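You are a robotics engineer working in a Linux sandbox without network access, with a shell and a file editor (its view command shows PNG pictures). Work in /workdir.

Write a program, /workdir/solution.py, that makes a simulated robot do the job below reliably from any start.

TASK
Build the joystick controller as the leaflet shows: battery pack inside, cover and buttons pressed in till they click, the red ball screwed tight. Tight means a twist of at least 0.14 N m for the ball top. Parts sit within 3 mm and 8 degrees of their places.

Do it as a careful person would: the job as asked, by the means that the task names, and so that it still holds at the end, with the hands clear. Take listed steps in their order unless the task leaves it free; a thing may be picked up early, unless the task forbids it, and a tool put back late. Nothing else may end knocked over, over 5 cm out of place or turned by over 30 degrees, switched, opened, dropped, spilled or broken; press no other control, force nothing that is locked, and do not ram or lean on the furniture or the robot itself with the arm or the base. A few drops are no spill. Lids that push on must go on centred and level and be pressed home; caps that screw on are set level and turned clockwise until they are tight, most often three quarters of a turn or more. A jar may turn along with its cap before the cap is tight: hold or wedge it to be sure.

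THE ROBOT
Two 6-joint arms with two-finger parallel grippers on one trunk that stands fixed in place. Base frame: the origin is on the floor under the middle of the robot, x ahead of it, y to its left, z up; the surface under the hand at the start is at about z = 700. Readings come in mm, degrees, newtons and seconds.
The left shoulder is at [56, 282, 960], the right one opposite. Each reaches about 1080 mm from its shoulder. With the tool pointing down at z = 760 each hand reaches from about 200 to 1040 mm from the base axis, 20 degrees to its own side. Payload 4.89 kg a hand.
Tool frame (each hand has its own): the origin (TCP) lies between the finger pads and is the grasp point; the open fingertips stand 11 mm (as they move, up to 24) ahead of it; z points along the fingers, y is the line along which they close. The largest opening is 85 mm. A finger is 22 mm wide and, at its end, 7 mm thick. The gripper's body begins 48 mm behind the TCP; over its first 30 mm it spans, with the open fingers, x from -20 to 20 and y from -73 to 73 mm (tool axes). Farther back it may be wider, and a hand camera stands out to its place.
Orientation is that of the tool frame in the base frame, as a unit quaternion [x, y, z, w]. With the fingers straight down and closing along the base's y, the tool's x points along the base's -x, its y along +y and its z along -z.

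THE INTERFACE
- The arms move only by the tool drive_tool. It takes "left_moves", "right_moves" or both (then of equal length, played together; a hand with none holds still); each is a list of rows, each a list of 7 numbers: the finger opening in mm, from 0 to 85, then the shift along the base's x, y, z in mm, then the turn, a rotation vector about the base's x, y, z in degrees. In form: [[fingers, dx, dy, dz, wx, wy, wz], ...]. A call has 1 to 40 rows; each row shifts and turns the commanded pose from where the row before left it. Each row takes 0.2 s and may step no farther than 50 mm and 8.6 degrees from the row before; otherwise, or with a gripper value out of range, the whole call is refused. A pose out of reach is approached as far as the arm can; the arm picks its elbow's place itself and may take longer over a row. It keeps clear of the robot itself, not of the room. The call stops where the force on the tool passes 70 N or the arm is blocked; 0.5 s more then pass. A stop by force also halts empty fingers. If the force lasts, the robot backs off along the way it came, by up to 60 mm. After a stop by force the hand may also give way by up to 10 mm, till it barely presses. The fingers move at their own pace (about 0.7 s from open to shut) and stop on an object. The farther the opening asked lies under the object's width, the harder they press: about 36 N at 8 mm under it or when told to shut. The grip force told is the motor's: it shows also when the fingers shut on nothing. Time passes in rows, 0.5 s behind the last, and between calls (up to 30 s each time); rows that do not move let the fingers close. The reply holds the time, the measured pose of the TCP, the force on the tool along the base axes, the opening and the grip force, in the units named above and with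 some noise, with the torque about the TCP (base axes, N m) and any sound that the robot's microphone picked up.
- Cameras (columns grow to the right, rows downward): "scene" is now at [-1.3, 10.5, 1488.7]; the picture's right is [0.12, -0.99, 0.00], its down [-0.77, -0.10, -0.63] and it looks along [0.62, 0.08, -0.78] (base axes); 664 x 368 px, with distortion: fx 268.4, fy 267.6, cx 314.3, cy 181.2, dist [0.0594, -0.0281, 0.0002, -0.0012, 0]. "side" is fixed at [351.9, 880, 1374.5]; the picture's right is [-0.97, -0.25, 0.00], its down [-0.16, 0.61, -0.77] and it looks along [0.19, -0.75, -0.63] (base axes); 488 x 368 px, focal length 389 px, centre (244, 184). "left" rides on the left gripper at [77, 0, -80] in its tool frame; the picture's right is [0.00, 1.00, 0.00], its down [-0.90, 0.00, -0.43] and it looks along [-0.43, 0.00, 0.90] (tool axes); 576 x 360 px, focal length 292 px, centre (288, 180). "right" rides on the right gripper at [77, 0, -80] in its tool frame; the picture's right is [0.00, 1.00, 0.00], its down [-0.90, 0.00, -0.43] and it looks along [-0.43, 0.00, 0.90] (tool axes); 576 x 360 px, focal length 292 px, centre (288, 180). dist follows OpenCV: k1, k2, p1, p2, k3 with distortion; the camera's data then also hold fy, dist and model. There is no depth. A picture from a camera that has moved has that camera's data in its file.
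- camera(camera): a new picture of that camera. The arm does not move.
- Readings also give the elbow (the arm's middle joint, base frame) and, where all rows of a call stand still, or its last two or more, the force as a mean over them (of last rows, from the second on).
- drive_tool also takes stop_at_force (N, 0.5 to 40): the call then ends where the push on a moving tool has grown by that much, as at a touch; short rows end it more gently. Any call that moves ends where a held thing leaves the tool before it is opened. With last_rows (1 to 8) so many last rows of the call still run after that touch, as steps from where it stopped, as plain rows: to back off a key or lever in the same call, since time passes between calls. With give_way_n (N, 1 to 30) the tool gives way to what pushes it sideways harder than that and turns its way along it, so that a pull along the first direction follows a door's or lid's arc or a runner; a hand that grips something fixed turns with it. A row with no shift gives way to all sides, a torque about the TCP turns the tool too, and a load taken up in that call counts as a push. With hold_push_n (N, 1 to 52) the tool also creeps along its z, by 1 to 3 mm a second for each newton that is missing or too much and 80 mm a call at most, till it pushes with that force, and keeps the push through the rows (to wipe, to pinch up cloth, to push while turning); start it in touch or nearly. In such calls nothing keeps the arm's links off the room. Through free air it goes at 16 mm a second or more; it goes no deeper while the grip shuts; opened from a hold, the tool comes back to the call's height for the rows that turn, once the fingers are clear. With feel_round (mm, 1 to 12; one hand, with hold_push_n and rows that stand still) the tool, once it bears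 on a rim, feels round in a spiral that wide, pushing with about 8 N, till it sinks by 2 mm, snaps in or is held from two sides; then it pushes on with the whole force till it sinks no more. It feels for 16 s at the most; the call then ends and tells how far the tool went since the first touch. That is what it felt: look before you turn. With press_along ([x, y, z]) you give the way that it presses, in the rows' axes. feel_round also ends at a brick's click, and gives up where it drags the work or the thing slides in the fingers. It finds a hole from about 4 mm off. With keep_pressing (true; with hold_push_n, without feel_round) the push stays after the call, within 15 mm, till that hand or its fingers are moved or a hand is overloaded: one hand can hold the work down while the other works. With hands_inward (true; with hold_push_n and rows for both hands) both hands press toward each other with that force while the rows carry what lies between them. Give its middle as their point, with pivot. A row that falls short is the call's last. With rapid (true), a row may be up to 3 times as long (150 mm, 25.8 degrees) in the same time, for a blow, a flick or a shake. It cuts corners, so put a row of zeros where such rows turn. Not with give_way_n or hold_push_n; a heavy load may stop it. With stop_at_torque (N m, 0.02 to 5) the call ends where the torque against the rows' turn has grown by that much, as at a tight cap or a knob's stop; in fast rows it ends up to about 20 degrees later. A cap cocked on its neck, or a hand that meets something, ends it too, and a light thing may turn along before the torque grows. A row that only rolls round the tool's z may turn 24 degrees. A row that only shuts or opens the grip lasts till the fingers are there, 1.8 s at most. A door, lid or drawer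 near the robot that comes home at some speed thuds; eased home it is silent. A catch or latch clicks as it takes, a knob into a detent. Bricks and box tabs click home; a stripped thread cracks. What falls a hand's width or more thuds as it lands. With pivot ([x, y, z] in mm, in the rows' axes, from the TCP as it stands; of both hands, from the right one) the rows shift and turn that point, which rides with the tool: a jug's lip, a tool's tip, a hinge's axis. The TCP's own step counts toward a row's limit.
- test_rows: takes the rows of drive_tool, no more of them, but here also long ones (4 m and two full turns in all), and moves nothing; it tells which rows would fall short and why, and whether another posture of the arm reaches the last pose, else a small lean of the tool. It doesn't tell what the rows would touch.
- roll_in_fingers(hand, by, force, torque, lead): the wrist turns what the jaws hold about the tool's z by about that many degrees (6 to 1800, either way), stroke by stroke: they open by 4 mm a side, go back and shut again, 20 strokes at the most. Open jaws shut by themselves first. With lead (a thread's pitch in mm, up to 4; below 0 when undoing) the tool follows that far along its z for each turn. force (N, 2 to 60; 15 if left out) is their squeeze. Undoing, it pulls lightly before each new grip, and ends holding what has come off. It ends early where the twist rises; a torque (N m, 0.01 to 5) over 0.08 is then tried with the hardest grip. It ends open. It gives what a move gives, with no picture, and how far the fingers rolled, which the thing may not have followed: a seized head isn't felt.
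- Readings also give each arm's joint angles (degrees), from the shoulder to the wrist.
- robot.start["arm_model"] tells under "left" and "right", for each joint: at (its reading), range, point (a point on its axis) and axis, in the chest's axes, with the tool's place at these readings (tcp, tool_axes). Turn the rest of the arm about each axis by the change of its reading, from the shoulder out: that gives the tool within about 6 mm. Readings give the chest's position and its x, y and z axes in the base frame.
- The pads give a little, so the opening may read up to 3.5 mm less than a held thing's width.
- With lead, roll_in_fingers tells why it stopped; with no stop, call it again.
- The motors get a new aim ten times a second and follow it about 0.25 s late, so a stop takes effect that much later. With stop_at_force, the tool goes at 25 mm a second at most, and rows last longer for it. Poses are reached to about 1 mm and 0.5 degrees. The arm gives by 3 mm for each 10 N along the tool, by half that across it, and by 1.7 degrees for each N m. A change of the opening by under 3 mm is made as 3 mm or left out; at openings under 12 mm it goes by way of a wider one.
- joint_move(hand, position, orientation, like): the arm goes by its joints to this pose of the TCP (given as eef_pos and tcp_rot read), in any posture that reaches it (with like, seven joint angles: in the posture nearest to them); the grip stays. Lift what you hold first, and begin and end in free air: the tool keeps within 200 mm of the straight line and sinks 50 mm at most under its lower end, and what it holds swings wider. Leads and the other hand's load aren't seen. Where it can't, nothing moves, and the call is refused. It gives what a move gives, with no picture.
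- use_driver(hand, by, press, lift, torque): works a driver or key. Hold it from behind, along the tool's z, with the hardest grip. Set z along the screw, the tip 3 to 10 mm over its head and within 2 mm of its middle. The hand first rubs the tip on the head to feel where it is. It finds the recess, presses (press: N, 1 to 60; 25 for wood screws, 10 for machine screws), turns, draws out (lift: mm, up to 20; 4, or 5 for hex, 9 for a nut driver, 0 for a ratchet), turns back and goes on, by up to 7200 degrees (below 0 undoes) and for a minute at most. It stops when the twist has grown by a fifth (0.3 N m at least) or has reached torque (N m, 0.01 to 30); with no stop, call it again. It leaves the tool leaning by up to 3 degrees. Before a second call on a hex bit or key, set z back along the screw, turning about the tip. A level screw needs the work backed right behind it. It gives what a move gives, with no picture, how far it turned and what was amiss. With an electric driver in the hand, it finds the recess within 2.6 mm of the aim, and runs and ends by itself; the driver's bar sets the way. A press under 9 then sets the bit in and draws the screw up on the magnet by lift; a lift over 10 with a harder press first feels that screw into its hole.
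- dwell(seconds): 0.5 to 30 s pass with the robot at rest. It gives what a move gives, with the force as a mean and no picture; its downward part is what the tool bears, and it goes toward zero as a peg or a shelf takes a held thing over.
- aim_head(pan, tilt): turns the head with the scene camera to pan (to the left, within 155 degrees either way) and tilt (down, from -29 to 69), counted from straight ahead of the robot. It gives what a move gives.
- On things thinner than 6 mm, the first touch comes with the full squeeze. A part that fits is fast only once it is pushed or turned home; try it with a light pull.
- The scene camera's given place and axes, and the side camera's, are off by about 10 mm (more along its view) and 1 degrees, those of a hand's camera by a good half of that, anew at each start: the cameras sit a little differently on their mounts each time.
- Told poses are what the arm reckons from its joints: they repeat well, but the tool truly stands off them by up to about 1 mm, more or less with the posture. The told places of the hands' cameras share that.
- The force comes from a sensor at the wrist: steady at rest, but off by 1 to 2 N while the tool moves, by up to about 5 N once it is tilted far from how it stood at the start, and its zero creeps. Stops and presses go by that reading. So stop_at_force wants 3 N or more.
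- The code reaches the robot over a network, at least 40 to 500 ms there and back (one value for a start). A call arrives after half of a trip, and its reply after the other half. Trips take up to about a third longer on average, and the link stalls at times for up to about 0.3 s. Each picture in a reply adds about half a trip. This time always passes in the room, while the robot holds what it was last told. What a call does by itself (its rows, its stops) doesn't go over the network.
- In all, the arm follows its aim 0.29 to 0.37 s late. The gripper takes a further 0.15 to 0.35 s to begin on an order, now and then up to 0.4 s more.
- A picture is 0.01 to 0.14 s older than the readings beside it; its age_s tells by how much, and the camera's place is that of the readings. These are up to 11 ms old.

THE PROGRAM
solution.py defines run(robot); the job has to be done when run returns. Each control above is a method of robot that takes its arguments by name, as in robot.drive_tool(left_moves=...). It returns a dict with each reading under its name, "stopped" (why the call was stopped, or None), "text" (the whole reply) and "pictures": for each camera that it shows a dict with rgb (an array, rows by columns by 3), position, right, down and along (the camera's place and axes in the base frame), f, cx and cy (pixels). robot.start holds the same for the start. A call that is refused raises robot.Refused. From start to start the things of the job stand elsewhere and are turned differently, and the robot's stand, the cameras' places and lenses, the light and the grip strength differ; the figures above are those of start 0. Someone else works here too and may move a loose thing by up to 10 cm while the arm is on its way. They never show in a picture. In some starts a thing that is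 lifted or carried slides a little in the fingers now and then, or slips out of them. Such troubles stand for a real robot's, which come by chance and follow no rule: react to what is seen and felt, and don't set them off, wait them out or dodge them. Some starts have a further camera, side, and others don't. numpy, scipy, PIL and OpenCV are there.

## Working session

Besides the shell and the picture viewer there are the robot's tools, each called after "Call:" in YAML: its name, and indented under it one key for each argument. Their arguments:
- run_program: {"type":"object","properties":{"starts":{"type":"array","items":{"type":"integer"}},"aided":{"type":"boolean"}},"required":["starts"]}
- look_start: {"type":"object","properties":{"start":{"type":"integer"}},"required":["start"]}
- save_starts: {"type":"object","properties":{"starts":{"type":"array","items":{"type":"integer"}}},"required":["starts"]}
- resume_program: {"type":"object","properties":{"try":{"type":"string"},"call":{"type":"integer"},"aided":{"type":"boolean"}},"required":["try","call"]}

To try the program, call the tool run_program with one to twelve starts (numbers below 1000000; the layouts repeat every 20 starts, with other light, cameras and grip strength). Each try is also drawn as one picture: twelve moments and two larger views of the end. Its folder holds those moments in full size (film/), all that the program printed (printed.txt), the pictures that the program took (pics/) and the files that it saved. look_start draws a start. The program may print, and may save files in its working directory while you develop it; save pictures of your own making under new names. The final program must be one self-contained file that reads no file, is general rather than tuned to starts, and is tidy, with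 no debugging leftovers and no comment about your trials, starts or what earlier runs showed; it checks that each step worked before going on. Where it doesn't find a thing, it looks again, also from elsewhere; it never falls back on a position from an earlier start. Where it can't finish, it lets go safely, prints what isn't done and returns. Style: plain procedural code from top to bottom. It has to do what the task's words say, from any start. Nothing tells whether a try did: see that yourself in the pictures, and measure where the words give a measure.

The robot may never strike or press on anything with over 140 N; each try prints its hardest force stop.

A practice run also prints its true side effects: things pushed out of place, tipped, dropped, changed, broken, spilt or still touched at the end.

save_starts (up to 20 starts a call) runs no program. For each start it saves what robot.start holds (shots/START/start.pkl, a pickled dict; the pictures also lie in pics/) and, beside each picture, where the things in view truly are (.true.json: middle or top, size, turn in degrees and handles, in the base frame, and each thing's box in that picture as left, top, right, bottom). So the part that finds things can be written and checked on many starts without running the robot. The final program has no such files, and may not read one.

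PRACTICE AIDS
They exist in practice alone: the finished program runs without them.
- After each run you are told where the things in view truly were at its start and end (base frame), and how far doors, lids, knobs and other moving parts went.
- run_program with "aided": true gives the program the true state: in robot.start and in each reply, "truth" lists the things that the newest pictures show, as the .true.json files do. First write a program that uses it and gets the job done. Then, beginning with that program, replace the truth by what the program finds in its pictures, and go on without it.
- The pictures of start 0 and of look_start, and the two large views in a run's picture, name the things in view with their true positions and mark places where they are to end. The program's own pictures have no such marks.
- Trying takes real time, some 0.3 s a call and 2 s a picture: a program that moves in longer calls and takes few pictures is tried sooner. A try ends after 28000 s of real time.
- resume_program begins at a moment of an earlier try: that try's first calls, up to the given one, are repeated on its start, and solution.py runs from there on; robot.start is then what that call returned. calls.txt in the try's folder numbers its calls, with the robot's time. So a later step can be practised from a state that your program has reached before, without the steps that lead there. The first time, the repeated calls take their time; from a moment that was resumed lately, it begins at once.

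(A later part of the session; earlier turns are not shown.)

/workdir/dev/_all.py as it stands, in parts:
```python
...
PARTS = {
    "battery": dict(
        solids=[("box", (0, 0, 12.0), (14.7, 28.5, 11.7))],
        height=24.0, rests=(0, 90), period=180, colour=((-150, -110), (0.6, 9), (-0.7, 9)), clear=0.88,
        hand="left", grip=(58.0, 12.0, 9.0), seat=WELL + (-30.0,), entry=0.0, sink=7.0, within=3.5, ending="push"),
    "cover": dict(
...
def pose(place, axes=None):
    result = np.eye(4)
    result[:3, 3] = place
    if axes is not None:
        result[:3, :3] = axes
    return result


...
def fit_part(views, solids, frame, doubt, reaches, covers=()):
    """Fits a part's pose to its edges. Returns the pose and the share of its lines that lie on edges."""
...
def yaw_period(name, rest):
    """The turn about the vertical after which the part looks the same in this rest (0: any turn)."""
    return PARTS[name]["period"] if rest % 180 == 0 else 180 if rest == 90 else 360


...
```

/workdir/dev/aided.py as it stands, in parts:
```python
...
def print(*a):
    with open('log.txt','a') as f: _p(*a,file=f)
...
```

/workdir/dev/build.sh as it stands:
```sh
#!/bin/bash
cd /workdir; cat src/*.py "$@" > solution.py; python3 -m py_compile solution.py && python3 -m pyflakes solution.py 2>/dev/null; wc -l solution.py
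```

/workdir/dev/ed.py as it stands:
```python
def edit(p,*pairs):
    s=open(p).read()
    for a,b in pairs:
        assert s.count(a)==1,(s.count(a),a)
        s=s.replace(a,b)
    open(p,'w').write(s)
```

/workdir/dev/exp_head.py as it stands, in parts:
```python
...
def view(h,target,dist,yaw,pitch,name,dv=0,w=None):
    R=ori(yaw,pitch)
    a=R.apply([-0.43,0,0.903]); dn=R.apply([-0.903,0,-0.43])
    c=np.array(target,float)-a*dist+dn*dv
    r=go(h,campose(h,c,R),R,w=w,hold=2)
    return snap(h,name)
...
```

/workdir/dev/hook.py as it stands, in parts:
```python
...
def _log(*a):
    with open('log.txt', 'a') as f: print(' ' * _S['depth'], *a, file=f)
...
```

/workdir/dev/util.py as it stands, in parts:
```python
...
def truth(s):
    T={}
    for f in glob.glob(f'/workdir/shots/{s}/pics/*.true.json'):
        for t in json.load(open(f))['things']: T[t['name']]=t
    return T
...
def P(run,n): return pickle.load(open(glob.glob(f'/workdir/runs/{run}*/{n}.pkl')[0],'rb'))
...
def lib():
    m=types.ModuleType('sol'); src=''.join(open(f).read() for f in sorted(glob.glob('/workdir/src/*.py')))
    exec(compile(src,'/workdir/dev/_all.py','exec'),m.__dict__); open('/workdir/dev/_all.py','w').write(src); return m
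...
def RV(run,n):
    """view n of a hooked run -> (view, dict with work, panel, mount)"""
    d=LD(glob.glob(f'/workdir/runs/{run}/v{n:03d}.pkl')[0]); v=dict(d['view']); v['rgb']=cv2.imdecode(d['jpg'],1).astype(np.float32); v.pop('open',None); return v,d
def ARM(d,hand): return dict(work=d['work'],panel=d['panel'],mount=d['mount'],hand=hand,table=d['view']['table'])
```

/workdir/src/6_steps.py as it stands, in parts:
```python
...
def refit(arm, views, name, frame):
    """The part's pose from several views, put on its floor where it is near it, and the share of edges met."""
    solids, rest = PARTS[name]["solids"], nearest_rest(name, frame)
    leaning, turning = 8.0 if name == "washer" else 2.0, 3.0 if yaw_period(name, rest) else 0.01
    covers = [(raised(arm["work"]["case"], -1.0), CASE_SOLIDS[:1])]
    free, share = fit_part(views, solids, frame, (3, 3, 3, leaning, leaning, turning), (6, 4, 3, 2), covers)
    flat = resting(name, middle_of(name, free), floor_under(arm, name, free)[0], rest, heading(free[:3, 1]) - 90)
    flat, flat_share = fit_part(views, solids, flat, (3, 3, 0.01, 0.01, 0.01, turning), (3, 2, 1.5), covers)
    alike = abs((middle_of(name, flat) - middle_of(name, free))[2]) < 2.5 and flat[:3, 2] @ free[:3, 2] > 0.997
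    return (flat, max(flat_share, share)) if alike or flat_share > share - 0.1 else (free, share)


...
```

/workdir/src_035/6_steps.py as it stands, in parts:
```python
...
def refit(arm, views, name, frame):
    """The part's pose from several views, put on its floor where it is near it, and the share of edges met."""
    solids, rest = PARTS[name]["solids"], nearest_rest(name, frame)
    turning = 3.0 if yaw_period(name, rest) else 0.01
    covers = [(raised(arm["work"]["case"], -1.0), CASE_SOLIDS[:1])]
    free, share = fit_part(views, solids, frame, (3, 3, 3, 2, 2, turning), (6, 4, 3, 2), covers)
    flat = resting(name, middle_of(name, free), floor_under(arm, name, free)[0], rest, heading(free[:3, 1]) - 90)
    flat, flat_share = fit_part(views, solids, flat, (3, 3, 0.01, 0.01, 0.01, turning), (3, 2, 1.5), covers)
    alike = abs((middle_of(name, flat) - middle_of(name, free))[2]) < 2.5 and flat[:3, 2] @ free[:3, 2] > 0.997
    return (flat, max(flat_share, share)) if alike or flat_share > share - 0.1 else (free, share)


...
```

```bash
cd /workdir && cat > /tmp/e.py <<'E'
import sys; sys.path.insert(0,'dev')
from ed import edit
edit('src/6_steps.py',
('''    leaning, turning = 8.0 if name == "washer" else 2.0, 3.0 if yaw_period(name, rest) else 0.01
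''','''    turning = 3.0 if yaw_period(name, rest) else 0.01
    leaning, reaches = (8.0, (8, 6, 4, 3, 3, 2)) if name == "washer" else (2.0, (6, 4, 3, 2))
'''),
('''(3, 3, 3, leaning, leaning, turning), (6, 4, 3, 2), covers)''','''(3, 3, 3, leaning, leaning, turning), reaches, covers)'''))
E
python3 /tmp/e.py && cat > dev/t51.py <<'E'
import sys,re; sys.path.insert(0,'dev')
from util import *
m=lib(); S=m.PARTS['washer']['solids']
for run in ['025_start9','024_start9']+[d.split('/')[1] for d in sorted(glob.glob('runs/035_*')+glob.glob('runs/023_*'))]:
    txt=open(f'runs/{run}/log.txt').read(); out=[]
    for g in list(re.finditer(r'> take +washer P\[([^\]]*)\].*view(\d+)',txt))[:2]:
        n=int(g.group(2)); k=int(re.search(r'picture (\d+)',txt[g.end():]).group(1))
        v0,_=RV(run,n); v1,d=RV(run,k); v2,_=RV(run,k+1); fr=m.pose([float(x) for x in g.group(1).split()])
        c,s=m.refit(ARM(d,'left'),[v0,v1],'washer',fr)
        c2,s2=m.refit(ARM(d,'left'),[v1,v2],'washer',c)
        old=re.findall(r'< refit washer = \(P(\[[^\]]*\]).*, (.*)\)',txt[g.end():])[:2]
        print(run[2:],c[:3,3].round(1),'%.2f %.2f %.2f'%(c[2,2],s,m.fit_part([v1],S,c,(0.3,)*6,(2,))[1]),'|',c2[:3,3].round(1),'%.2f %.2f %.2f'%(c2[2,2],s2,m.fit_part([v2],S,c2,(0.3,)*6,(2,))[1]),' old',*old[-1])
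E
python3 dev/t51.py; awk 'length>120{print FILENAME": "FNR}' src/*.py
cat > dev/plan5.py <<'E'

ONLY = ['sleeve', 'washer', 'ball']
PLAN = {}
_fit_in5 = fit_in
def fit_in(arm, name):
    if name == 'battery':
        x, y = arm['work']['case'][:2, 3]
        k = (int(round((x - 590) / 50)) + 4 * int(round((y + 100) / 50))) % 6
        _log('variant', k)
        PLAN.update(ball=[(0.0, 0, 0), (0.6, 0, 0), (0.1, 50, 0), (0.85, 0, 0), (0.3, 0, 0), (0.0, 60, 60)][k],
                    washer=[(0.05, 0, 0), (0.0, 20, 0), (0.7, 0, 0), (0.25, 0, 0), (0.1, 0, 0), (0.45, 0, 0)][k])
    _fit_in5(arm, name)
E
dev/build.sh dev/hook.py dev/plan5.py dev/trouble.py; python3 - <<'E'
import sys; sys.path.insert(0,'/workdir/dev')
from util import *
for s in range(20):
    try:
        T=truth(s); c=T['joystick controller case']['centre']; print(s,c[:2],(int(round((c[0]-590)/50))+4*int(round((c[1]+100)/50)))%6,end=' | ')
    except Exception as e: print(s,'-',end=' | ')
E
```

```text
5_start9 [538.1 254.  713.4] 1.00 0.94 0.91 | [538.3 253.8 713.4] 1.00 0.90 0.88  old [538.3 253.8 713.4] 0.91
5_start9 [559.7 218.8 710.2] 0.97 0.82 0.81 | [559.8 218.9 710.4] 0.97 0.82 0.87  old [559.7 218.7 711.4] 0.77
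4_start9 [538.3 254.  713.2] 1.00 0.94 0.90 | [538.2 253.8 713.2] 1.00 0.91 0.90  old [538.2 253.8 713.2] 0.91
4_start9 [551.3 232.3 711.1] 0.95 0.82 0.85 | [551.3 232.5 711.4] 0.95 0.83 0.82  old [551.6 232.5 711. ] 0.84
3_start21 [585.1 234.8 712.6] 1.00 0.92 0.88 | [585.2 234.7 712.6] 1.00 0.94 0.92  old [585.3 234.7 712.6] 0.94
3_start24 [585.2 285.1 713.2] 1.00 0.97 0.92 | [585.4 285.  713.2] 1.00 0.95 0.95  old [585.4 285.  713.2] 0.95
3_start25 [484.2 234.6 713.6] 1.00 0.92 0.90 | [484.3 234.8 713.6] 1.00 0.90 0.93  old [484.3 234.8 713.6] 0.90
3_start27 [535.  335.2 713.2] 1.00 0.95 0.90 | [535.  335.  713.2] 1.00 0.93 0.95  old [535.  335.  713.2] 0.93
3_start29 [537.9 254.5 712.4] 1.00 0.93 0.92 | [537.9 254.6 712.4] 1.00 0.95 0.93  old [537.9 254.6 712.4] 0.95
3_start30 [635.7 269.4 713.4] 1.00 0.93 0.91 | [635.7 269.5 713.4] 1.00 0.95 0.94  old [635.7 269.5 713.4] 0.95
3_start31 [535.  284.6 713.6] 1.00 0.96 0.94 | [535.  284.4 713.6] 1.00 0.95 0.94  old [535.  284.4 713.6] 0.95
3_start34 [534.4 285.4 713. ] 1.00 0.95 0.87 | [534.5 285.5 713. ] 1.00 0.95 0.95  old [534.5 285.5 713. ] 0.95
3_start36 [484.8 285.  713.5] 1.00 0.95 0.89 | [484.8 285.  713.5] 1.00 0.93 0.93  old [484.8 285.  713.5] 0.93
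3_start37 [585.1 284.5 713.7] 1.00 0.92 0.87 | [585.1 284.6 713.7] 1.00 0.91 0.89  old [585.1 284.6 713.7] 0.91
3_start38 [485.2 134.9 713.7] 1.00 0.90 0.79 | [485.2 134.9 713.7] 1.00 0.83 0.83  old [485.2 134.9 713.7] 0.83
3_start39 [535.  235.1 713.7] 1.00 0.96 0.92 | [534.9 235.1 713.7] 1.00 0.93 0.94  old [534.9 235.1 713.7] 0.93
5_start40 [534.2 334.5 712.3] 1.00 0.89 0.80 | [534.4 334.6 712.3] 1.00 0.83 0.82  old [534.4 334.6 712.3] 0.83
5_start51 [534.6 284.6 712.1] 1.00 0.88 0.92 | [534.7 284.6 712.1] 1.00 0.91 0.89  old [534.7 284.6 712.1] 0.91
5_start52 [585.1 233.9 713.5] 1.00 0.91 0.90 | [585.  234.1 713.5] 1.00 0.92 0.92  old [585.  234.1 713.5] 0.92
5_start53 [587.8 222.6 713. ] 1.00 0.82 0.85 | [588.  222.4 713. ] 1.00 0.88 0.88  old [588.  222.4 713. ] 0.88
5_start54 [534.  284.8 711.5] 1.00 0.84 0.89 | [534.2 284.8 711.5] 1.00 0.91 0.91  old [534.2 284.8 711.5] 0.91
5_start55 [634.8 235.2 711.7] 1.00 0.94 0.94 | [634.9 235.3 711.7] 1.00 0.94 0.93  old [634.9 235.3 711.7] 0.94
5_start56 [485.1 285.4 713. ] 1.00 0.94 0.94 | [485.2 285.6 713. ] 1.00 0.96 0.95  old [485.2 285.6 713. ] 0.96
5_start57 [584.9 285.1 713.3] 1.00 0.94 0.88 | [585.1 285.  713.3] 1.00 0.92 0.92  old [585.1 285.  713.3] 0.92
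1603 solution.py
0 [640.0, 100.0] 5 | 1 [690.0, 0.0] 4 | 2 [640.0, -50.0] 5 | 3 [590.0, -100.0] 0 | 4 [690.0, 50.0] 2 | 5 [590.0, 0.0] 2 | 6 [740.0, 50.0] 3 | 7 [640.0, 100.0] 5 | 8 [690.0, -50.0] 0 | 9 [640.0, 0.0] 3 | 10 [740.0, 50.0] 3 | 11 [640.0, 50.0] 1 | 12 - | 13 [690.0, 0.0] 4 | 14 - | 15 [740.0, 0.0] 5 | 16 [590.0, 50.0] 0 | 17 [690.0, 50.0] 2 | 18 [590.0, -100.0] 0 | 19 [640.0, 0.0] 3 | 
```

Call:
run_program:
  starts: [3,11,4,9,1,15]
  aided: true

```text
start 3: the program ran to its end; ended at 431 s after 148 calls; force stops 0; side effects: none; picture: runs/036_start3/film.png
truly, at the start (base frame, mm): battery pack middle [590.0, 175.0, 717.0], turned -90.0 degrees; lever sleeve middle [457.0, 305.0, 716.0], turned 143.0 degrees; dust washer middle [485.0, 135.0, 714.0], turned -90.0 degrees; red arcade button middle [541.0, -335.0, 721.0], turned -180.0 degrees; yellow arcade button middle [677.0, -415.0, 721.0], turned -180.0 degrees; green arcade button middle [609.0, -335.0, 721.0], turned -180.0 degrees; blue arcade button middle [609.0, -415.0, 721.0], turned -180.0 degrees; orange arcade button middle [541.0, -415.0, 721.0], turned -180.0 degrees; teal arcade button middle [473.0, -335.0, 721.0], turned -180.0 degrees; small white arcade button middle [473.0, -415.0, 721.0], turned -180.0 degrees; small pink arcade button middle [677.0, -335.0, 721.0], turned -180.0 degrees; battery cover middle [670.0, 175.0, 714.0], turned -90.0 degrees; ball top middle [537.0, 175.0, 721.0], turned -180.0 degrees; button tray middle [575.0, -375.0, 706.0], turned -90.0 degrees; joystick controller case middle [590.0, -100.0, 748.0], turned -90.0 degrees; lever parts tray middle [575.0, 175.0, 708.0], turned -90.0 degrees
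truly, at the end (base frame, mm): battery pack middle [590.0, 175.0, 717.0], turned -90.0 degrees; lever sleeve middle [561.0, -19.0, 769.0], turned 141.0 degrees; dust washer middle [561.0, -19.0, 754.0], turned -89.0 degrees; red arcade button middle [541.0, -335.0, 721.0], turned -180.0 degrees; yellow arcade button middle [677.0, -415.0, 721.0], turned -180.0 degrees; green arcade button middle [609.0, -335.0, 721.0], turned -180.0 degrees; blue arcade button middle [609.0, -415.0, 721.0], turned -180.0 degrees; orange arcade button middle [541.0, -415.0, 721.0], turned -180.0 degrees; teal arcade button middle [473.0, -335.0, 721.0], turned -180.0 degrees; small white arcade button middle [473.0, -415.0, 721.0], turned -180.0 degrees; small pink arcade button middle [677.0, -335.0, 721.0], turned -180.0 degrees; battery cover middle [670.0, 175.0, 714.0], turned -90.0 degrees; ball top middle [561.0, -19.0, 802.0], turned 124.0 degrees; button tray middle [575.0, -375.0, 706.0], turned -90.0 degrees; game chip middle [760.0, 530.0, 703.0], turned 90.0 degrees; game chip middle [760.0, 490.0, 703.0], turned 90.0 degrees
The controller is built.
cpu 6 s, pictures 28

start 11: the program ran to its end; ended at 410 s after 145 calls; force stops 0; side effects: none; picture: runs/036_start11/film.png
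truly, at the start (base frame, mm): battery pack middle [640.0, 325.0, 717.0], turned -90.0 degrees; lever sleeve middle [535.0, 365.0, 721.0], turned -90.0 degrees; dust washer middle [535.0, 285.0, 714.0], turned -90.0 degrees; red arcade button middle [590.0, -195.0, 721.0], turned -179.0 degrees; yellow arcade button middle [727.0, -274.0, 721.0], turned -179.0 degrees; green arcade button middle [658.0, -195.0, 721.0], turned -179.0 degrees; blue arcade button middle [659.0, -275.0, 721.0], turned -179.0 degrees; orange arcade button middle [591.0, -275.0, 721.0], turned -179.0 degrees; teal arcade button middle [522.0, -196.0, 721.0], turned -179.0 degrees; small white arcade button middle [523.0, -276.0, 721.0], turned -179.0 degrees; small pink arcade button middle [726.0, -194.0, 721.0], turned -179.0 degrees; battery cover middle [720.0, 325.0, 714.0], turned -90.0 degrees; ball top middle [587.0, 325.0, 721.0], turned -180.0 degrees; lever parts tray middle [625.0, 325.0, 708.0], turned -90.0 degrees; button tray middle [624.0, -235.0, 706.0], turned -89.0 degrees; joystick controller case middle [640.0, 50.0, 748.0], turned -90.0 degrees
truly, at the end (base frame, mm): battery pack middle [640.0, 325.0, 717.0], turned -90.0 degrees; lever sleeve middle [615.0, 128.0, 769.0], turned -90.0 degrees; dust washer middle [615.0, 128.0, 754.0], turned -90.0 degrees; red arcade button middle [590.0, -195.0, 721.0], turned -179.0 degrees; yellow arcade button middle [727.0, -274.0, 721.0], turned -179.0 degrees; green arcade button middle [658.0, -195.0, 721.0], turned -179.0 degrees; blue arcade button middle [659.0, -275.0, 721.0], turned -179.0 degrees; orange arcade button middle [591.0, -275.0, 721.0], turned -179.0 degrees; teal arcade button middle [522.0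, -196.0, 721.0], turned -179.0 degrees; small white arcade button middle [523.0, -276.0, 721.0], turned -179.0 degrees; small pink arcade button middle [726.0, -194.0, 721.0], turned -179.0 degrees; battery cover middle [720.0, 325.0, 714.0], turned -90.0 degrees; ball top middle [615.0, 128.0, 802.0], turned 122.0 degrees; lever parts tray middle [625.0, 325.0, 708.0], turned -90.0 degrees; button tray middle [624.0, -235.0, 706.0], turned -89.0 degrees; game chip middle [810.0, 520.0, 703.0], turned 90.0 degrees
The controller is built.
cpu 6 s, pictures 28

start 4: the program ran to its end; ended at 433 s after 142 calls; force stops 0; side effects: none; picture: runs/036_start4/film.png
truly, at the start (base frame, mm): battery pack middle [690.0, 325.0, 717.0], turned -90.0 degrees; lever sleeve middle [585.0, 365.0, 721.0], turned -90.0 degrees; dust washer middle [585.0, 285.0, 714.0], turned -90.0 degrees; red arcade button middle [642.0, -232.0, 721.0], turned -177.0 degrees; yellow arcade button middle [782.0, -304.0, 721.0], turned -177.0 degrees; green arcade button middle [710.0, -228.0, 721.0], turned -177.0 degrees; blue arcade button middle [714.0, -308.0, 721.0], turned -177.0 degrees; orange arcade button middle [646.0, -312.0, 721.0], turned -177.0 degrees; teal arcade button middle [574.0, -236.0, 721.0], turned -177.0 degrees; small white arcade button middle [578.0, -316.0, 721.0], turned -177.0 degrees; small pink arcade button middle [778.0, -225.0, 721.0], turned -177.0 degrees; battery cover middle [770.0, 325.0, 714.0], turned -90.0 degrees; ball top middle [637.0, 325.0, 721.0], turned -180.0 degrees; joystick controller case middle [690.0, 50.0, 748.0], turned -90.0 degrees; lever parts tray middle [675.0, 325.0, 708.0], turned -90.0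 degrees; button tray middle [678.0, -270.0, 706.0], turned -87.0 degrees
truly, at the end (base frame, mm): battery pack middle [690.0, 325.0, 717.0], turned -90.0 degrees; lever sleeve middle [665.0, 129.0, 769.0], turned -90.0 degrees; dust washer middle [665.0, 128.0, 754.0], turned -90.0 degrees; red arcade button middle [642.0, -232.0, 721.0], turned -177.0 degrees; yellow arcade button middle [782.0, -304.0, 721.0], turned -177.0 degrees; green arcade button middle [710.0, -228.0, 721.0], turned -177.0 degrees; blue arcade button middle [714.0, -308.0, 721.0], turned -177.0 degrees; orange arcade button middle [646.0, -312.0, 721.0], turned -177.0 degrees; teal arcade button middle [574.0, -236.0, 721.0], turned -177.0 degrees; small white arcade button middle [578.0, -316.0, 721.0], turned -177.0 degrees; small pink arcade button middle [778.0, -225.0, 721.0], turned -177.0 degrees; battery cover middle [770.0, 325.0, 714.0], turned -90.0 degrees; ball top middle [665.0, 128.0, 802.0], turned 117.0 degrees; lever parts tray middle [675.0, 325.0, 708.0], turned -90.0 degrees; button tray middle [678.0, -270.0, 706.0], turned -87.0 degrees
The controller is built.
cpu 7 s, pictures 28

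start 9: the program ran to its end; ended at 423 s after 157 calls; force stops 0; side effects: none; picture: runs/036_start9/film.png
truly, at the start (base frame, mm): battery pack middle [643.0, 294.0, 717.0], turned -90.0 degrees; lever sleeve middle [538.0, 334.0, 721.0], turned -90.0 degrees; dust washer middle [538.0, 254.0, 714.0], turned -90.0 degrees; red arcade button middle [591.0, -235.0, 721.0], turned -180.0 degrees; yellow arcade button middle [727.0, -315.0, 721.0], turned -180.0 degrees; green arcade button middle [659.0, -235.0, 721.0], turned 180.0 degrees; blue arcade button middle [659.0, -315.0, 721.0], turned 180.0 degrees; orange arcade button middle [591.0, -315.0, 721.0], turned -180.0 degrees; teal arcade button middle [523.0, -235.0, 721.0], turned -180.0 degrees; small white arcade button middle [523.0, -315.0, 721.0], turned 180.0 degrees; small pink arcade button middle [727.0, -235.0, 721.0], turned 180.0 degrees; battery cover middle [723.0, 294.0, 714.0], turned -90.0 degrees; ball top middle [590.0, 294.0, 721.0], turned 180.0 degrees; button tray middle [625.0, -275.0, 706.0], turned -90.0 degrees; lever parts tray middle [628.0, 294.0, 708.0], turned -90.0 degrees; joystick controller case middle [640.0, 0.0, 748.0], turned -90.0 degrees
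truly, at the end (base frame, mm): battery pack middle [643.0, 294.0, 717.0], turned -90.0 degrees; lever sleeve middle [614.0, 79.0, 769.0], turned -90.0 degrees; dust washer middle [614.0, 78.0, 754.0], turned -90.0 degrees; red arcade button middle [591.0, -235.0, 721.0], turned -180.0 degrees; yellow arcade button middle [727.0, -315.0, 721.0], turned -180.0 degrees; green arcade button middle [659.0, -235.0, 721.0], turned 180.0 degrees; blue arcade button middle [659.0, -315.0, 721.0], turned 180.0 degrees; orange arcade button middle [591.0, -315.0, 721.0], turned -180.0 degrees; teal arcade button middle [523.0, -235.0, 721.0], turned -180.0 degrees; small white arcade button middle [523.0, -315.0, 721.0], turned 180.0 degrees; small pink arcade button middle [727.0, -235.0, 721.0], turned 180.0 degrees; battery cover middle [723.0, 294.0, 714.0], turned -90.0 degrees; ball top middle [614.0, 79.0, 802.0], turned 122.0 degrees; lever parts tray middle [628.0, 294.0, 708.0], turned -90.0 degrees; button tray middle [625.0, -275.0, 706.0], turned -90.0 degrees; game chip middle [810.0, 510.0, 703.0], turned 90.0 degrees
The controller is built.
cpu 7 s, pictures 31

start 1: the program ran to its end; ended at 462 s after 180 calls; force stops 0; side effects: none; picture: runs/036_start1/film.png
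truly, at the start (base frame, mm): battery pack middle [690.0, 275.0, 717.0], turned -90.0 degrees; lever sleeve middle [498.0, 428.0, 716.0], turned -140.0 degrees; dust washer middle [585.0, 235.0, 714.0], turned -90.0 degrees; red arcade button middle [648.0, -240.0, 721.0], turned 176.0 degrees; yellow arcade button middle [778.0, -330.0, 721.0], turned 176.0 degrees; green arcade button middle [716.0, -245.0, 721.0], turned 176.0 degrees; blue arcade button middle [710.0, -325.0, 721.0], turned 176.0 degrees; orange arcade button middle [642.0, -320.0, 721.0], turned 176.0 degrees; teal arcade button middle [580.0, -235.0, 721.0], turned 176.0 degrees; small white arcade button middle [574.0, -315.0, 721.0], turned 176.0 degrees; small pink arcade button middle [783.0, -250.0, 721.0], turned 176.0 degrees; battery cover middle [770.0, 275.0, 714.0], turned -90.0 degrees; ball top middle [637.0, 275.0, 721.0], turned -180.0 degrees; button tray middle [679.0, -282.0, 706.0], turned -94.0 degrees; lever parts tray middle [675.0, 275.0, 708.0], turned -90.0 degrees; joystick controller case middle [690.0, 0.0, 748.0], turned -90.0 degrees
truly, at the end (base frame, mm): battery pack middle [690.0, 275.0, 717.0], turned -90.0 degrees; lever sleeve middle [665.0, 78.0, 769.0], turned -135.0 degrees; dust washer middle [665.0, 78.0, 754.0], turned -90.0 degrees; red arcade button middle [648.0, -240.0, 721.0], turned 176.0 degrees; yellow arcade button middle [778.0, -330.0, 721.0], turned 176.0 degrees; green arcade button middle [716.0, -245.0, 721.0], turned 176.0 degrees; blue arcade button middle [710.0, -325.0, 721.0], turned 176.0 degrees; orange arcade button middle [642.0, -320.0, 721.0], turned 176.0 degrees; teal arcade button middle [580.0, -235.0, 721.0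], turned 176.0 degrees; small white arcade button middle [574.0, -315.0, 721.0], turned 176.0 degrees; small pink arcade button middle [783.0, -250.0, 721.0], turned 176.0 degrees; battery cover middle [770.0, 275.0, 714.0], turned -90.0 degrees; ball top middle [665.0, 78.0, 802.0], turned 33.0 degrees; button tray middle [679.0, -282.0, 706.0], turned -94.0 degrees; lever parts tray middle [675.0, 275.0, 708.0], turned -90.0 degrees
The controller is built.
cpu 10 s, pictures 37

start 15: the program ran to its end; ended at 429 s after 144 calls; force stops 0; side effects: none; picture: runs/036_start15/film.png
truly, at the start (base frame, mm): battery pack middle [740.0, 275.0, 717.0], turned -90.0 degrees; lever sleeve middle [643.0, 413.0, 716.0], turned -21.0 degrees; dust washer middle [635.0, 235.0, 714.0], turned -90.0 degrees; red arcade button middle [689.0, -235.0, 721.0], turned -179.0 degrees; yellow arcade button middle [827.0, -312.0, 721.0], turned -179.0 degrees; green arcade button middle [757.0, -233.0, 721.0], turned -179.0 degrees; blue arcade button middle [759.0, -313.0, 721.0], turned -179.0 degrees; orange arcade button middle [691.0, -315.0, 721.0], turned -179.0 degrees; teal arcade button middle [621.0, -236.0, 721.0], turned -179.0 degrees; small white arcade button middle [623.0, -316.0, 721.0], turned -179.0 degrees; small pink arcade button middle [825.0, -232.0, 721.0], turned -179.0 degrees; battery cover middle [820.0, 275.0, 714.0], turned -90.0 degrees; ball top middle [687.0, 275.0, 721.0], turned -180.0 degrees; joystick controller case middle [740.0, 0.0, 748.0], turned -90.0 degrees; lever parts tray middle [725.0, 275.0, 708.0], turned -90.0 degrees; button tray middle [724.0, -274.0, 706.0], turned -89.0 degrees
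truly, at the end (base frame, mm): battery pack middle [740.0, 275.0, 717.0], turned -90.0 degrees; lever sleeve middle [715.0, 78.0, 769.0], turned -16.0 degrees; dust washer middle [715.0, 78.0, 754.0], turned -90.0 degrees; red arcade button middle [689.0, -235.0, 721.0], turned -179.0 degrees; yellow arcade button middle [827.0, -312.0, 721.0], turned -179.0 degrees; green arcade button middle [757.0, -233.0, 721.0], turned -179.0 degrees; blue arcade button middle [759.0, -313.0, 721.0], turned -179.0 degrees; orange arcade button middle [691.0, -315.0, 721.0], turned -179.0 degrees; teal arcade button middle [621.0, -236.0, 721.0], turned -179.0 degrees; small white arcade button middle [623.0, -316.0, 721.0], turned -179.0 degrees; small pink arcade button middle [825.0, -232.0, 721.0], turned -179.0 degrees; battery cover middle [820.0, 275.0, 714.0], turned -90.0 degrees; ball top middle [715.0, 78.0, 802.0], turned 128.0 degrees
The controller is built.
cpu 6 s, pictures 28
```

```bash
cd /workdir && python3 dev/sumlog.py '036*' | cut -c1-300; sed -i "s/if name == 'battery':/if name == 'sleeve':/" dev/plan5.py; sed -n "/> fit_in  ball/,/< fit_in/p" runs/036_start1/log.txt | sed -n '/> lead_in/,$p' | sed 's/ \+/ /g; s/\.0,/,/g; s/\.0\]/]/g; s/; the commanded.*//; s/array//' | cut -c1-230 | head -90
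```

```text
runs/036_start1 | sleeve: 10p T 1p L 1p s=-0.39 | ball: 3p Tfail 3p T 1p L S 1p s=-0.62
    sits -0.3 0.4 -0.6 | feel []
runs/036_start11 | 
    sits 0.4 0.1 -0.1 | feel []
runs/036_start15 | 
    sits 0.7 0.4 -0.2 | feel []
runs/036_start3 | 
    sits 1.0 0.4 -0.2 | feel ['ball']
runs/036_start4 | 
    sits 0.9 0.9 -0.7 | feel []
runs/036_start9 | ball: 2p Tfail 4p T 1p L S 1p s=-0.38
    sits -0.0 0.5 -0.3 | feel []
 > lead_in 
 . drive l (25, ([-0.3, 1.3, 34.4, -0.4, -0.2, 0. ])) at [584.4, 283.3, 835.5] F [-0.3, -0.5, -0.7] w 34.8 t 219.9
 . drive l (25, ([ 81.8, -203.7, -0. , 0.3, 0.2, -90. ])) at [665.6, 79.2, 834.9] F [-0.2, 0.1, 0.1] w 34.8 t 223.2
 picture 36 [([664, 79, 825], 91, 0)]
 < check_grip ball P[ 0.9 0. 26.7] z[ 0.01 -0. -1. ] y-180.0 
 case P[690.7 0.5 751.8] z[0. 0. 1.] y0.5 share 1.00
 < track_case = True
 . drive l (25, ([ -0.2, -0.2, -11. , -0. , -0. , 0. ])) at [665.8, 79.2, 824.2] F [0, -0.2, 0] w 34.8 t 226.2
 . drive l (25, ([ 0.2, -0.6, 0. , 0. , 0. , 0. ])) at [665.7, 78.2, 824.4] F [0.1, 0, -0.2] w 34.8 t 227.3
 . drive l (25, ([0.3, 0.1, 0. , 0. , 0. , 0. ])) at [666.6, 78.1, 824.1] F [0, 0.1, 0.1] w 34.8 t 228.4
 . drive l (25, ([-0.3, 0.2, 0. , 0. , 0. , 0. ])) at [665.7, 78.2, 824.1] F [-0.1, 0.1, 0.2] w 34.8 t 229.6
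 . drive l (25, ([0.3, 0.1, 0. , 0. , 0. , 0. ])) at [665.7, 78.3, 824.1] F [-0.2, 0.2, 0.1] w 34.8 t 230.7
 . drive l (25, ([ 0., 0., -9., 0., 0., 0.])) {'stop_at_force': 4} at [666.5, 78.7, 818.9] F [0.1, 0, 0.4] w 34.8 t 232.4
 < lead_in = True
 > screw_down None
 . drive l (25, ([0., 0., 0., 0., 0., 0.])) {'hold_push_n': 5} at [666.5, 78.7, 818.9] F [-1.1, 0.7, 4.8] w 34.8 t 233.9
 . roll_ l None {'hand': 'left', 'by': 720, 'force': 20, 'torque': 0.2, 'lead': 1.0} at [665.1, 78.5, 817.1] F [0, -0.4, 0.1] w 51.3 t 288.1 fingers rolled: 720.0 strokes: 6
 . roll_ l None {'hand': 'left', 'by': 720, 'force': 20, 'torque': 0.2, 'lead': 1.0} at [665, 78.9, 815.8] F [-0.1, -0.6, 0.2] w 51.3 t 341.7 fingers rolled: 720.0 strokes: 6
 . roll_ l None {'hand': 'left', 'by': 720, 'force': 20, 'torque': 0.2, 'lead': 1.0} at [665.4, 78.9, 814.5] F [-0.1, 0, 0.3] w 51.3 t 398.3 fingers rolled: 720.0 strokes: 6
 . roll_ l None {'hand': 'left', 'by': 720, 'force': 20, 'torque': 0.2, 'lead': 1.0} at [664.9, 79, 814] F [0.4, -0.1, 0.8] w 50.8 t 438.9 fingers rolled: 379.0 strokes: 5 stopped: the twist at the wrist rose to the torque asked f
 < screw_down = True
 > tighten 
 . drive l (50, ([0., 0., 0., 0., 0., 0.])) at [664.9, 79, 814] F [0.1, -0.2, 0.6] w 50.8 t 439.8
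 . drive l (50, ([ 0. , 0. , -1.8, 1.3, 0.6, 69.9])) at [664.7, 78.6, 812.4] F [0.1, -0.1, 0.3] w 50.8 t 442.5
 . drive l (0, ([0., 0., 0., 0., 0., 0.])) at [664.8, 78.6, 812.5] F [-0.5, 0.3, 3.5] w 34.3 t 444.4
 . drive l (0, ([ 0., 0., 0., 0., 0., -50.])) {'stop_at_torque': 0.45} at [664.6, 78.6, 812.4] F [0.6, 0.5, 1] w 34.0 t 451.2 stopped in row 17 (left hand): the torque grew by the amount asked
 . drive l (0, ([ 0., 0., 0., 0., 0., -8.])) at [664.8, 78.7, 812.4] F [0.4, -0.2, 0.7] w 34.3 t 452.9
 < tighten = True
 . drive l (55, ([0., 0., 0., 0., 0., 0.])) at [664.8, 78.7, 812.5] F [0.4, -0.2, 0.2] w 54.8 t 454.6
 . drive l (55, ([ 0.2, 0.1, 45.1, 0. , 0. , 0. ])) at [664.4, 78.5, 858.1] F [0.3, -0.5, 0] w 54.8 t 456.1
 > sits ball
 . drive l (60, ([ 0.2, -0.4, 24.5, 0.1, -0. , 4.4])) at [664.8, 78.7, 882.1] F [-0.2, 0.3, 0] w 60.8 t 457.9
 picture 37 [([665, 78, 802], 33, 0)]
 case P[690.8 0.7 752.1] z[0. 0. 1.] y0.5 share 1.00
 < track_case = True
 < sits = -0.62
 < fit_in = None
```

```bash
cd /workdir && dev/build.sh dev/hook.py dev/plan5.py dev/trouble.py && grep -n "name == 'sleeve'" solution.py
```

```text
1603 solution.py
1567:    if name == 'sleeve':
```

Call:
run_program:
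  starts: [3,11,4,9,1,15]
  aided: true

```text
start 3: the program ran to its end; ended at 621 s after 268 calls; force stops 1, the hardest at 70 N; side effects: none; picture: runs/037_start3/film.png
truly, at the start (base frame, mm): battery pack middle [590.0, 175.0, 717.0], turned -90.0 degrees; lever sleeve middle [457.0, 305.0, 716.0], turned 143.0 degrees; dust washer middle [485.0, 135.0, 714.0], turned -90.0 degrees; red arcade button middle [541.0, -335.0, 721.0], turned -180.0 degrees; yellow arcade button middle [677.0, -415.0, 721.0], turned -180.0 degrees; green arcade button middle [609.0, -335.0, 721.0], turned -180.0 degrees; blue arcade button middle [609.0, -415.0, 721.0], turned -180.0 degrees; orange arcade button middle [541.0, -415.0, 721.0], turned -180.0 degrees; teal arcade button middle [473.0, -335.0, 721.0], turned -180.0 degrees; small white arcade button middle [473.0, -415.0, 721.0], turned -180.0 degrees; small pink arcade button middle [677.0, -335.0, 721.0], turned -180.0 degrees; battery cover middle [670.0, 175.0, 714.0], turned -90.0 degrees; ball top middle [537.0, 175.0, 721.0], turned -180.0 degrees; button tray middle [575.0, -375.0, 706.0], turned -90.0 degrees; joystick controller case middle [590.0, -100.0, 748.0], turned -90.0 degrees; lever parts tray middle [575.0, 175.0, 708.0], turned -90.0 degrees
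truly, at the end (base frame, mm): battery pack middle [590.0, 175.0, 717.0], turned -90.0 degrees; lever sleeve middle [565.0, -21.0, 769.0], turned 140.0 degrees; dust washer middle [565.0, -22.0, 754.0], turned -149.0 degrees; red arcade button middle [541.0, -335.0, 721.0], turned -180.0 degrees; yellow arcade button middle [677.0, -415.0, 721.0], turned -180.0 degrees; green arcade button middle [609.0, -335.0, 721.0], turned -180.0 degrees; blue arcade button middle [609.0, -415.0, 721.0], turned -180.0 degrees; orange arcade button middle [541.0, -415.0, 721.0], turned -180.0 degrees; teal arcade button middle [473.0, -335.0, 721.0], turned -180.0 degrees; small white arcade button middle [473.0, -415.0, 721.0], turned -180.0 degrees; small pink arcade button middle [677.0, -335.0, 721.0], turned -180.0 degrees; battery cover middle [670.0, 175.0, 714.0], turned -90.0 degrees; ball top middle [565.0, -22.0, 802.0], turned -89.0 degrees; button tray middle [575.0, -375.0, 706.0], turned -90.0 degrees; game chip middle [760.0, 530.0, 703.0], turned 90.0 degrees; game chip middle [760.0, 490.0, 703.0], turned 90.0 degrees
The controller is built.
cpu 8 s, pictures 47

start 11: the program ran to its end; ended at 842 s after 395 calls; force stops 0; side effects: none; picture: runs/037_start11/film.png
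truly, at the start (base frame, mm): battery pack middle [640.0, 325.0, 717.0], turned -90.0 degrees; lever sleeve middle [535.0, 365.0, 721.0], turned -90.0 degrees; dust washer middle [535.0, 285.0, 714.0], turned -90.0 degrees; red arcade button middle [590.0, -195.0, 721.0], turned -179.0 degrees; yellow arcade button middle [727.0, -274.0, 721.0], turned -179.0 degrees; green arcade button middle [658.0, -195.0, 721.0], turned -179.0 degrees; blue arcade button middle [659.0, -275.0, 721.0], turned -179.0 degrees; orange arcade button middle [591.0, -275.0, 721.0], turned -179.0 degrees; teal arcade button middle [522.0, -196.0, 721.0], turned -179.0 degrees; small white arcade button middle [523.0, -276.0, 721.0], turned -179.0 degrees; small pink arcade button middle [726.0, -194.0, 721.0], turned -179.0 degrees; battery cover middle [720.0, 325.0, 714.0], turned -90.0 degrees; ball top middle [587.0, 325.0, 721.0], turned -180.0 degrees; lever parts tray middle [625.0, 325.0, 708.0], turned -90.0 degrees; button tray middle [624.0, -235.0, 706.0], turned -89.0 degrees; joystick controller case middle [640.0, 50.0, 748.0], turned -90.0 degrees
truly, at the end (base frame, mm): battery pack middle [638.0, 325.0, 717.0], turned -90.0 degrees; lever sleeve middle [615.0, 128.0, 769.0], turned -90.0 degrees; dust washer middle [615.0, 128.0, 754.0], turned -65.0 degrees; red arcade button middle [590.0, -195.0, 721.0], turned -179.0 degrees; yellow arcade button middle [727.0, -274.0, 721.0], turned -179.0 degrees; green arcade button middle [658.0, -195.0, 721.0], turned -179.0 degrees; blue arcade button middle [659.0, -275.0, 721.0], turned -179.0 degrees; orange arcade button middle [591.0, -275.0, 721.0], turned -179.0 degrees; teal arcade button middle [522.0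, -196.0, 721.0], turned -179.0 degrees; small white arcade button middle [523.0, -276.0, 721.0], turned -179.0 degrees; small pink arcade button middle [726.0, -194.0, 721.0], turned -179.0 degrees; battery cover middle [718.0, 325.0, 714.0], turned -90.0 degrees; ball top middle [615.0, 128.0, 802.0], turned 162.0 degrees; lever parts tray middle [623.0, 325.0, 708.0], turned -90.0 degrees; button tray middle [624.0, -235.0, 706.0], turned -89.0 degrees; game chip middle [810.0, 520.0, 703.0], turned 90.0 degrees
The controller is built.
cpu 10 s, pictures 66

start 4: the program ran to its end; ended at 899 s after 444 calls; force stops 0; side effects: none; picture: runs/037_start4/film.png
truly, at the start (base frame, mm): battery pack middle [690.0, 325.0, 717.0], turned -90.0 degrees; lever sleeve middle [585.0, 365.0, 721.0], turned -90.0 degrees; dust washer middle [585.0, 285.0, 714.0], turned -90.0 degrees; red arcade button middle [642.0, -232.0, 721.0], turned -177.0 degrees; yellow arcade button middle [782.0, -304.0, 721.0], turned -177.0 degrees; green arcade button middle [710.0, -228.0, 721.0], turned -177.0 degrees; blue arcade button middle [714.0, -308.0, 721.0], turned -177.0 degrees; orange arcade button middle [646.0, -312.0, 721.0], turned -177.0 degrees; teal arcade button middle [574.0, -236.0, 721.0], turned -177.0 degrees; small white arcade button middle [578.0, -316.0, 721.0], turned -177.0 degrees; small pink arcade button middle [778.0, -225.0, 721.0], turned -177.0 degrees; battery cover middle [770.0, 325.0, 714.0], turned -90.0 degrees; ball top middle [637.0, 325.0, 721.0], turned -180.0 degrees; joystick controller case middle [690.0, 50.0, 748.0], turned -90.0 degrees; lever parts tray middle [675.0, 325.0, 708.0], turned -90.0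 degrees; button tray middle [678.0, -270.0, 706.0], turned -87.0 degrees
truly, at the end (base frame, mm): battery pack middle [690.0, 325.0, 717.0], turned -90.0 degrees; lever sleeve middle [664.0, 128.0, 769.0], turned -90.0 degrees; dust washer middle [664.0, 128.0, 754.0], turned 172.0 degrees; red arcade button middle [474.0, 44.0, 716.0], turned -165.0 degrees; yellow arcade button middle [782.0, -304.0, 721.0], turned -177.0 degrees; green arcade button middle [710.0, -228.0, 721.0], turned -177.0 degrees; blue arcade button middle [714.0, -308.0, 721.0], turned -177.0 degrees; orange arcade button middle [646.0, -312.0, 721.0], turned -177.0 degrees; teal arcade button middle [574.0, -236.0, 721.0], turned -177.0 degrees; small white arcade button middle [578.0, -316.0, 721.0], turned -177.0 degrees; small pink arcade button middle [778.0, -225.0, 721.0], turned -177.0 degrees; battery cover middle [770.0, 325.0, 714.0], turned -90.0 degrees; ball top middle [665.0, 128.0, 802.0], turned 105.0 degrees; lever parts tray middle [675.0, 325.0, 708.0], turned -90.0 degrees; button tray middle [678.0, -270.0, 706.0], turned -87.0 degrees
The controller is built.
cpu 13 s, pictures 83

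start 9: the program ran to its end; ended at 488 s after 189 calls; force stops 0; side effects: none; picture: runs/037_start9/film.png
truly, at the start (base frame, mm): battery pack middle [643.0, 294.0, 717.0], turned -90.0 degrees; lever sleeve middle [538.0, 334.0, 721.0], turned -90.0 degrees; dust washer middle [538.0, 254.0, 714.0], turned -90.0 degrees; red arcade button middle [591.0, -235.0, 721.0], turned -180.0 degrees; yellow arcade button middle [727.0, -315.0, 721.0], turned -180.0 degrees; green arcade button middle [659.0, -235.0, 721.0], turned 180.0 degrees; blue arcade button middle [659.0, -315.0, 721.0], turned 180.0 degrees; orange arcade button middle [591.0, -315.0, 721.0], turned -180.0 degrees; teal arcade button middle [523.0, -235.0, 721.0], turned -180.0 degrees; small white arcade button middle [523.0, -315.0, 721.0], turned 180.0 degrees; small pink arcade button middle [727.0, -235.0, 721.0], turned 180.0 degrees; battery cover middle [723.0, 294.0, 714.0], turned -90.0 degrees; ball top middle [590.0, 294.0, 721.0], turned 180.0 degrees; button tray middle [625.0, -275.0, 706.0], turned -90.0 degrees; lever parts tray middle [628.0, 294.0, 708.0], turned -90.0 degrees; joystick controller case middle [640.0, 0.0, 748.0], turned -90.0 degrees
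truly, at the end (base frame, mm): battery pack middle [643.0, 294.0, 717.0], turned -90.0 degrees; lever sleeve middle [610.0, 76.0, 769.0], turned -83.0 degrees; dust washer middle [610.0, 76.0, 754.0], turned -45.0 degrees; red arcade button middle [591.0, -235.0, 721.0], turned -180.0 degrees; yellow arcade button middle [727.0, -315.0, 721.0], turned -180.0 degrees; green arcade button middle [659.0, -235.0, 721.0], turned 180.0 degrees; blue arcade button middle [659.0, -315.0, 721.0], turned 180.0 degrees; orange arcade button middle [591.0, -315.0, 721.0], turned -180.0 degrees; teal arcade button middle [523.0, -235.0, 721.0], turned -180.0 degrees; small white arcade button middle [523.0, -315.0, 721.0], turned 180.0 degrees; small pink arcade button middle [727.0, -235.0, 721.0], turned 180.0 degrees; battery cover middle [723.0, 294.0, 714.0], turned -90.0 degrees; ball top middle [611.0, 76.0, 802.0], turned 63.0 degrees; lever parts tray middle [628.0, 294.0, 708.0], turned -90.0 degrees; button tray middle [625.0, -275.0, 706.0], turned -90.0 degrees; game chip middle [810.0, 510.0, 703.0], turned 90.0 degrees
The controller is built.
cpu 7 s, pictures 36

start 1: the program ran to its end; ended at 759 s after 417 calls; force stops 0; side effects: none; picture: runs/037_start1/film.png
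truly, at the start (base frame, mm): battery pack middle [690.0, 275.0, 717.0], turned -90.0 degrees; lever sleeve middle [498.0, 428.0, 716.0], turned -140.0 degrees; dust washer middle [585.0, 235.0, 714.0], turned -90.0 degrees; red arcade button middle [648.0, -240.0, 721.0], turned 176.0 degrees; yellow arcade button middle [778.0, -330.0, 721.0], turned 176.0 degrees; green arcade button middle [716.0, -245.0, 721.0], turned 176.0 degrees; blue arcade button middle [710.0, -325.0, 721.0], turned 176.0 degrees; orange arcade button middle [642.0, -320.0, 721.0], turned 176.0 degrees; teal arcade button middle [580.0, -235.0, 721.0], turned 176.0 degrees; small white arcade button middle [574.0, -315.0, 721.0], turned 176.0 degrees; small pink arcade button middle [783.0, -250.0, 721.0], turned 176.0 degrees; battery cover middle [770.0, 275.0, 714.0], turned -90.0 degrees; ball top middle [637.0, 275.0, 721.0], turned -180.0 degrees; button tray middle [679.0, -282.0, 706.0], turned -94.0 degrees; lever parts tray middle [675.0, 275.0, 708.0], turned -90.0 degrees; joystick controller case middle [690.0, 0.0, 748.0], turned -90.0 degrees
truly, at the end (base frame, mm): battery pack middle [692.0, 277.0, 717.0], turned -91.0 degrees; lever sleeve middle [664.0, 78.0, 769.0], turned -136.0 degrees; dust washer middle [555.0, 203.0, 706.0], turned 53.0 degrees; red arcade button middle [648.0, -240.0, 721.0], turned 176.0 degrees; yellow arcade button middle [778.0, -330.0, 721.0], turned 176.0 degrees; green arcade button middle [716.0, -245.0, 721.0], turned 176.0 degrees; blue arcade button middle [710.0, -325.0, 721.0], turned 176.0 degrees; orange arcade button middle [642.0, -320.0, 721.0], turned 176.0 degrees; teal arcade button middle [580.0, -235.0, 721.0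], turned 176.0 degrees; small white arcade button middle [574.0, -315.0, 721.0], turned 176.0 degrees; small pink arcade button middle [783.0, -250.0, 721.0], turned 176.0 degrees; battery cover middle [771.0, 276.0, 714.0], turned -91.0 degrees; ball top middle [664.0, 79.0, 802.0], turned 120.0 degrees; button tray middle [679.0, -282.0, 706.0], turned -94.0 degrees; lever parts tray middle [676.0, 277.0, 708.0], turned -91.0 degrees
GIVEUP the washer is not to be found
The controller is built.
cpu 23 s, pictures 104

start 15: the program ran to its end; ended at 921 s after 508 calls; force stops 0; side effects: none; picture: runs/037_start15/film.png
truly, at the start (base frame, mm): battery pack middle [740.0, 275.0, 717.0], turned -90.0 degrees; lever sleeve middle [643.0, 413.0, 716.0], turned -21.0 degrees; dust washer middle [635.0, 235.0, 714.0], turned -90.0 degrees; red arcade button middle [689.0, -235.0, 721.0], turned -179.0 degrees; yellow arcade button middle [827.0, -312.0, 721.0], turned -179.0 degrees; green arcade button middle [757.0, -233.0, 721.0], turned -179.0 degrees; blue arcade button middle [759.0, -313.0, 721.0], turned -179.0 degrees; orange arcade button middle [691.0, -315.0, 721.0], turned -179.0 degrees; teal arcade button middle [621.0, -236.0, 721.0], turned -179.0 degrees; small white arcade button middle [623.0, -316.0, 721.0], turned -179.0 degrees; small pink arcade button middle [825.0, -232.0, 721.0], turned -179.0 degrees; battery cover middle [820.0, 275.0, 714.0], turned -90.0 degrees; ball top middle [687.0, 275.0, 721.0], turned -180.0 degrees; joystick controller case middle [740.0, 0.0, 748.0], turned -90.0 degrees; lever parts tray middle [725.0, 275.0, 708.0], turned -90.0 degrees; button tray middle [724.0, -274.0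, 706.0], turned -89.0 degrees
truly, at the end (base frame, mm): battery pack middle [750.0, 274.0, 717.0], turned -80.0 degrees; lever sleeve middle [715.0, 78.0, 769.0], turned -16.0 degrees; dust washer middle [715.0, 78.0, 754.0], turned -23.0 degrees; red arcade button middle [689.0, -235.0, 721.0], turned -179.0 degrees; yellow arcade button middle [827.0, -312.0, 721.0], turned -179.0 degrees; green arcade button middle [757.0, -233.0, 721.0], turned -179.0 degrees; blue arcade button middle [759.0, -313.0, 721.0], turned -179.0 degrees; orange arcade button middle [691.0, -315.0, 721.0], turned -179.0 degrees; teal arcade button middle [621.0, -236.0, 721.0], turned -179.0 degrees; small white arcade button middle [623.0, -316.0, 721.0], turned -179.0 degrees; small pink arcade button middle [825.0, -232.0, 721.0], turned -179.0 degrees; battery cover middle [822.0, 275.0, 714.0], turned -90.0 degrees; ball top middle [523.0, -31.0, 716.0], turned 29.0 degrees
GIVEUP the ball would not go in
The controller is built.
cpu 12 s, pictures 83
```

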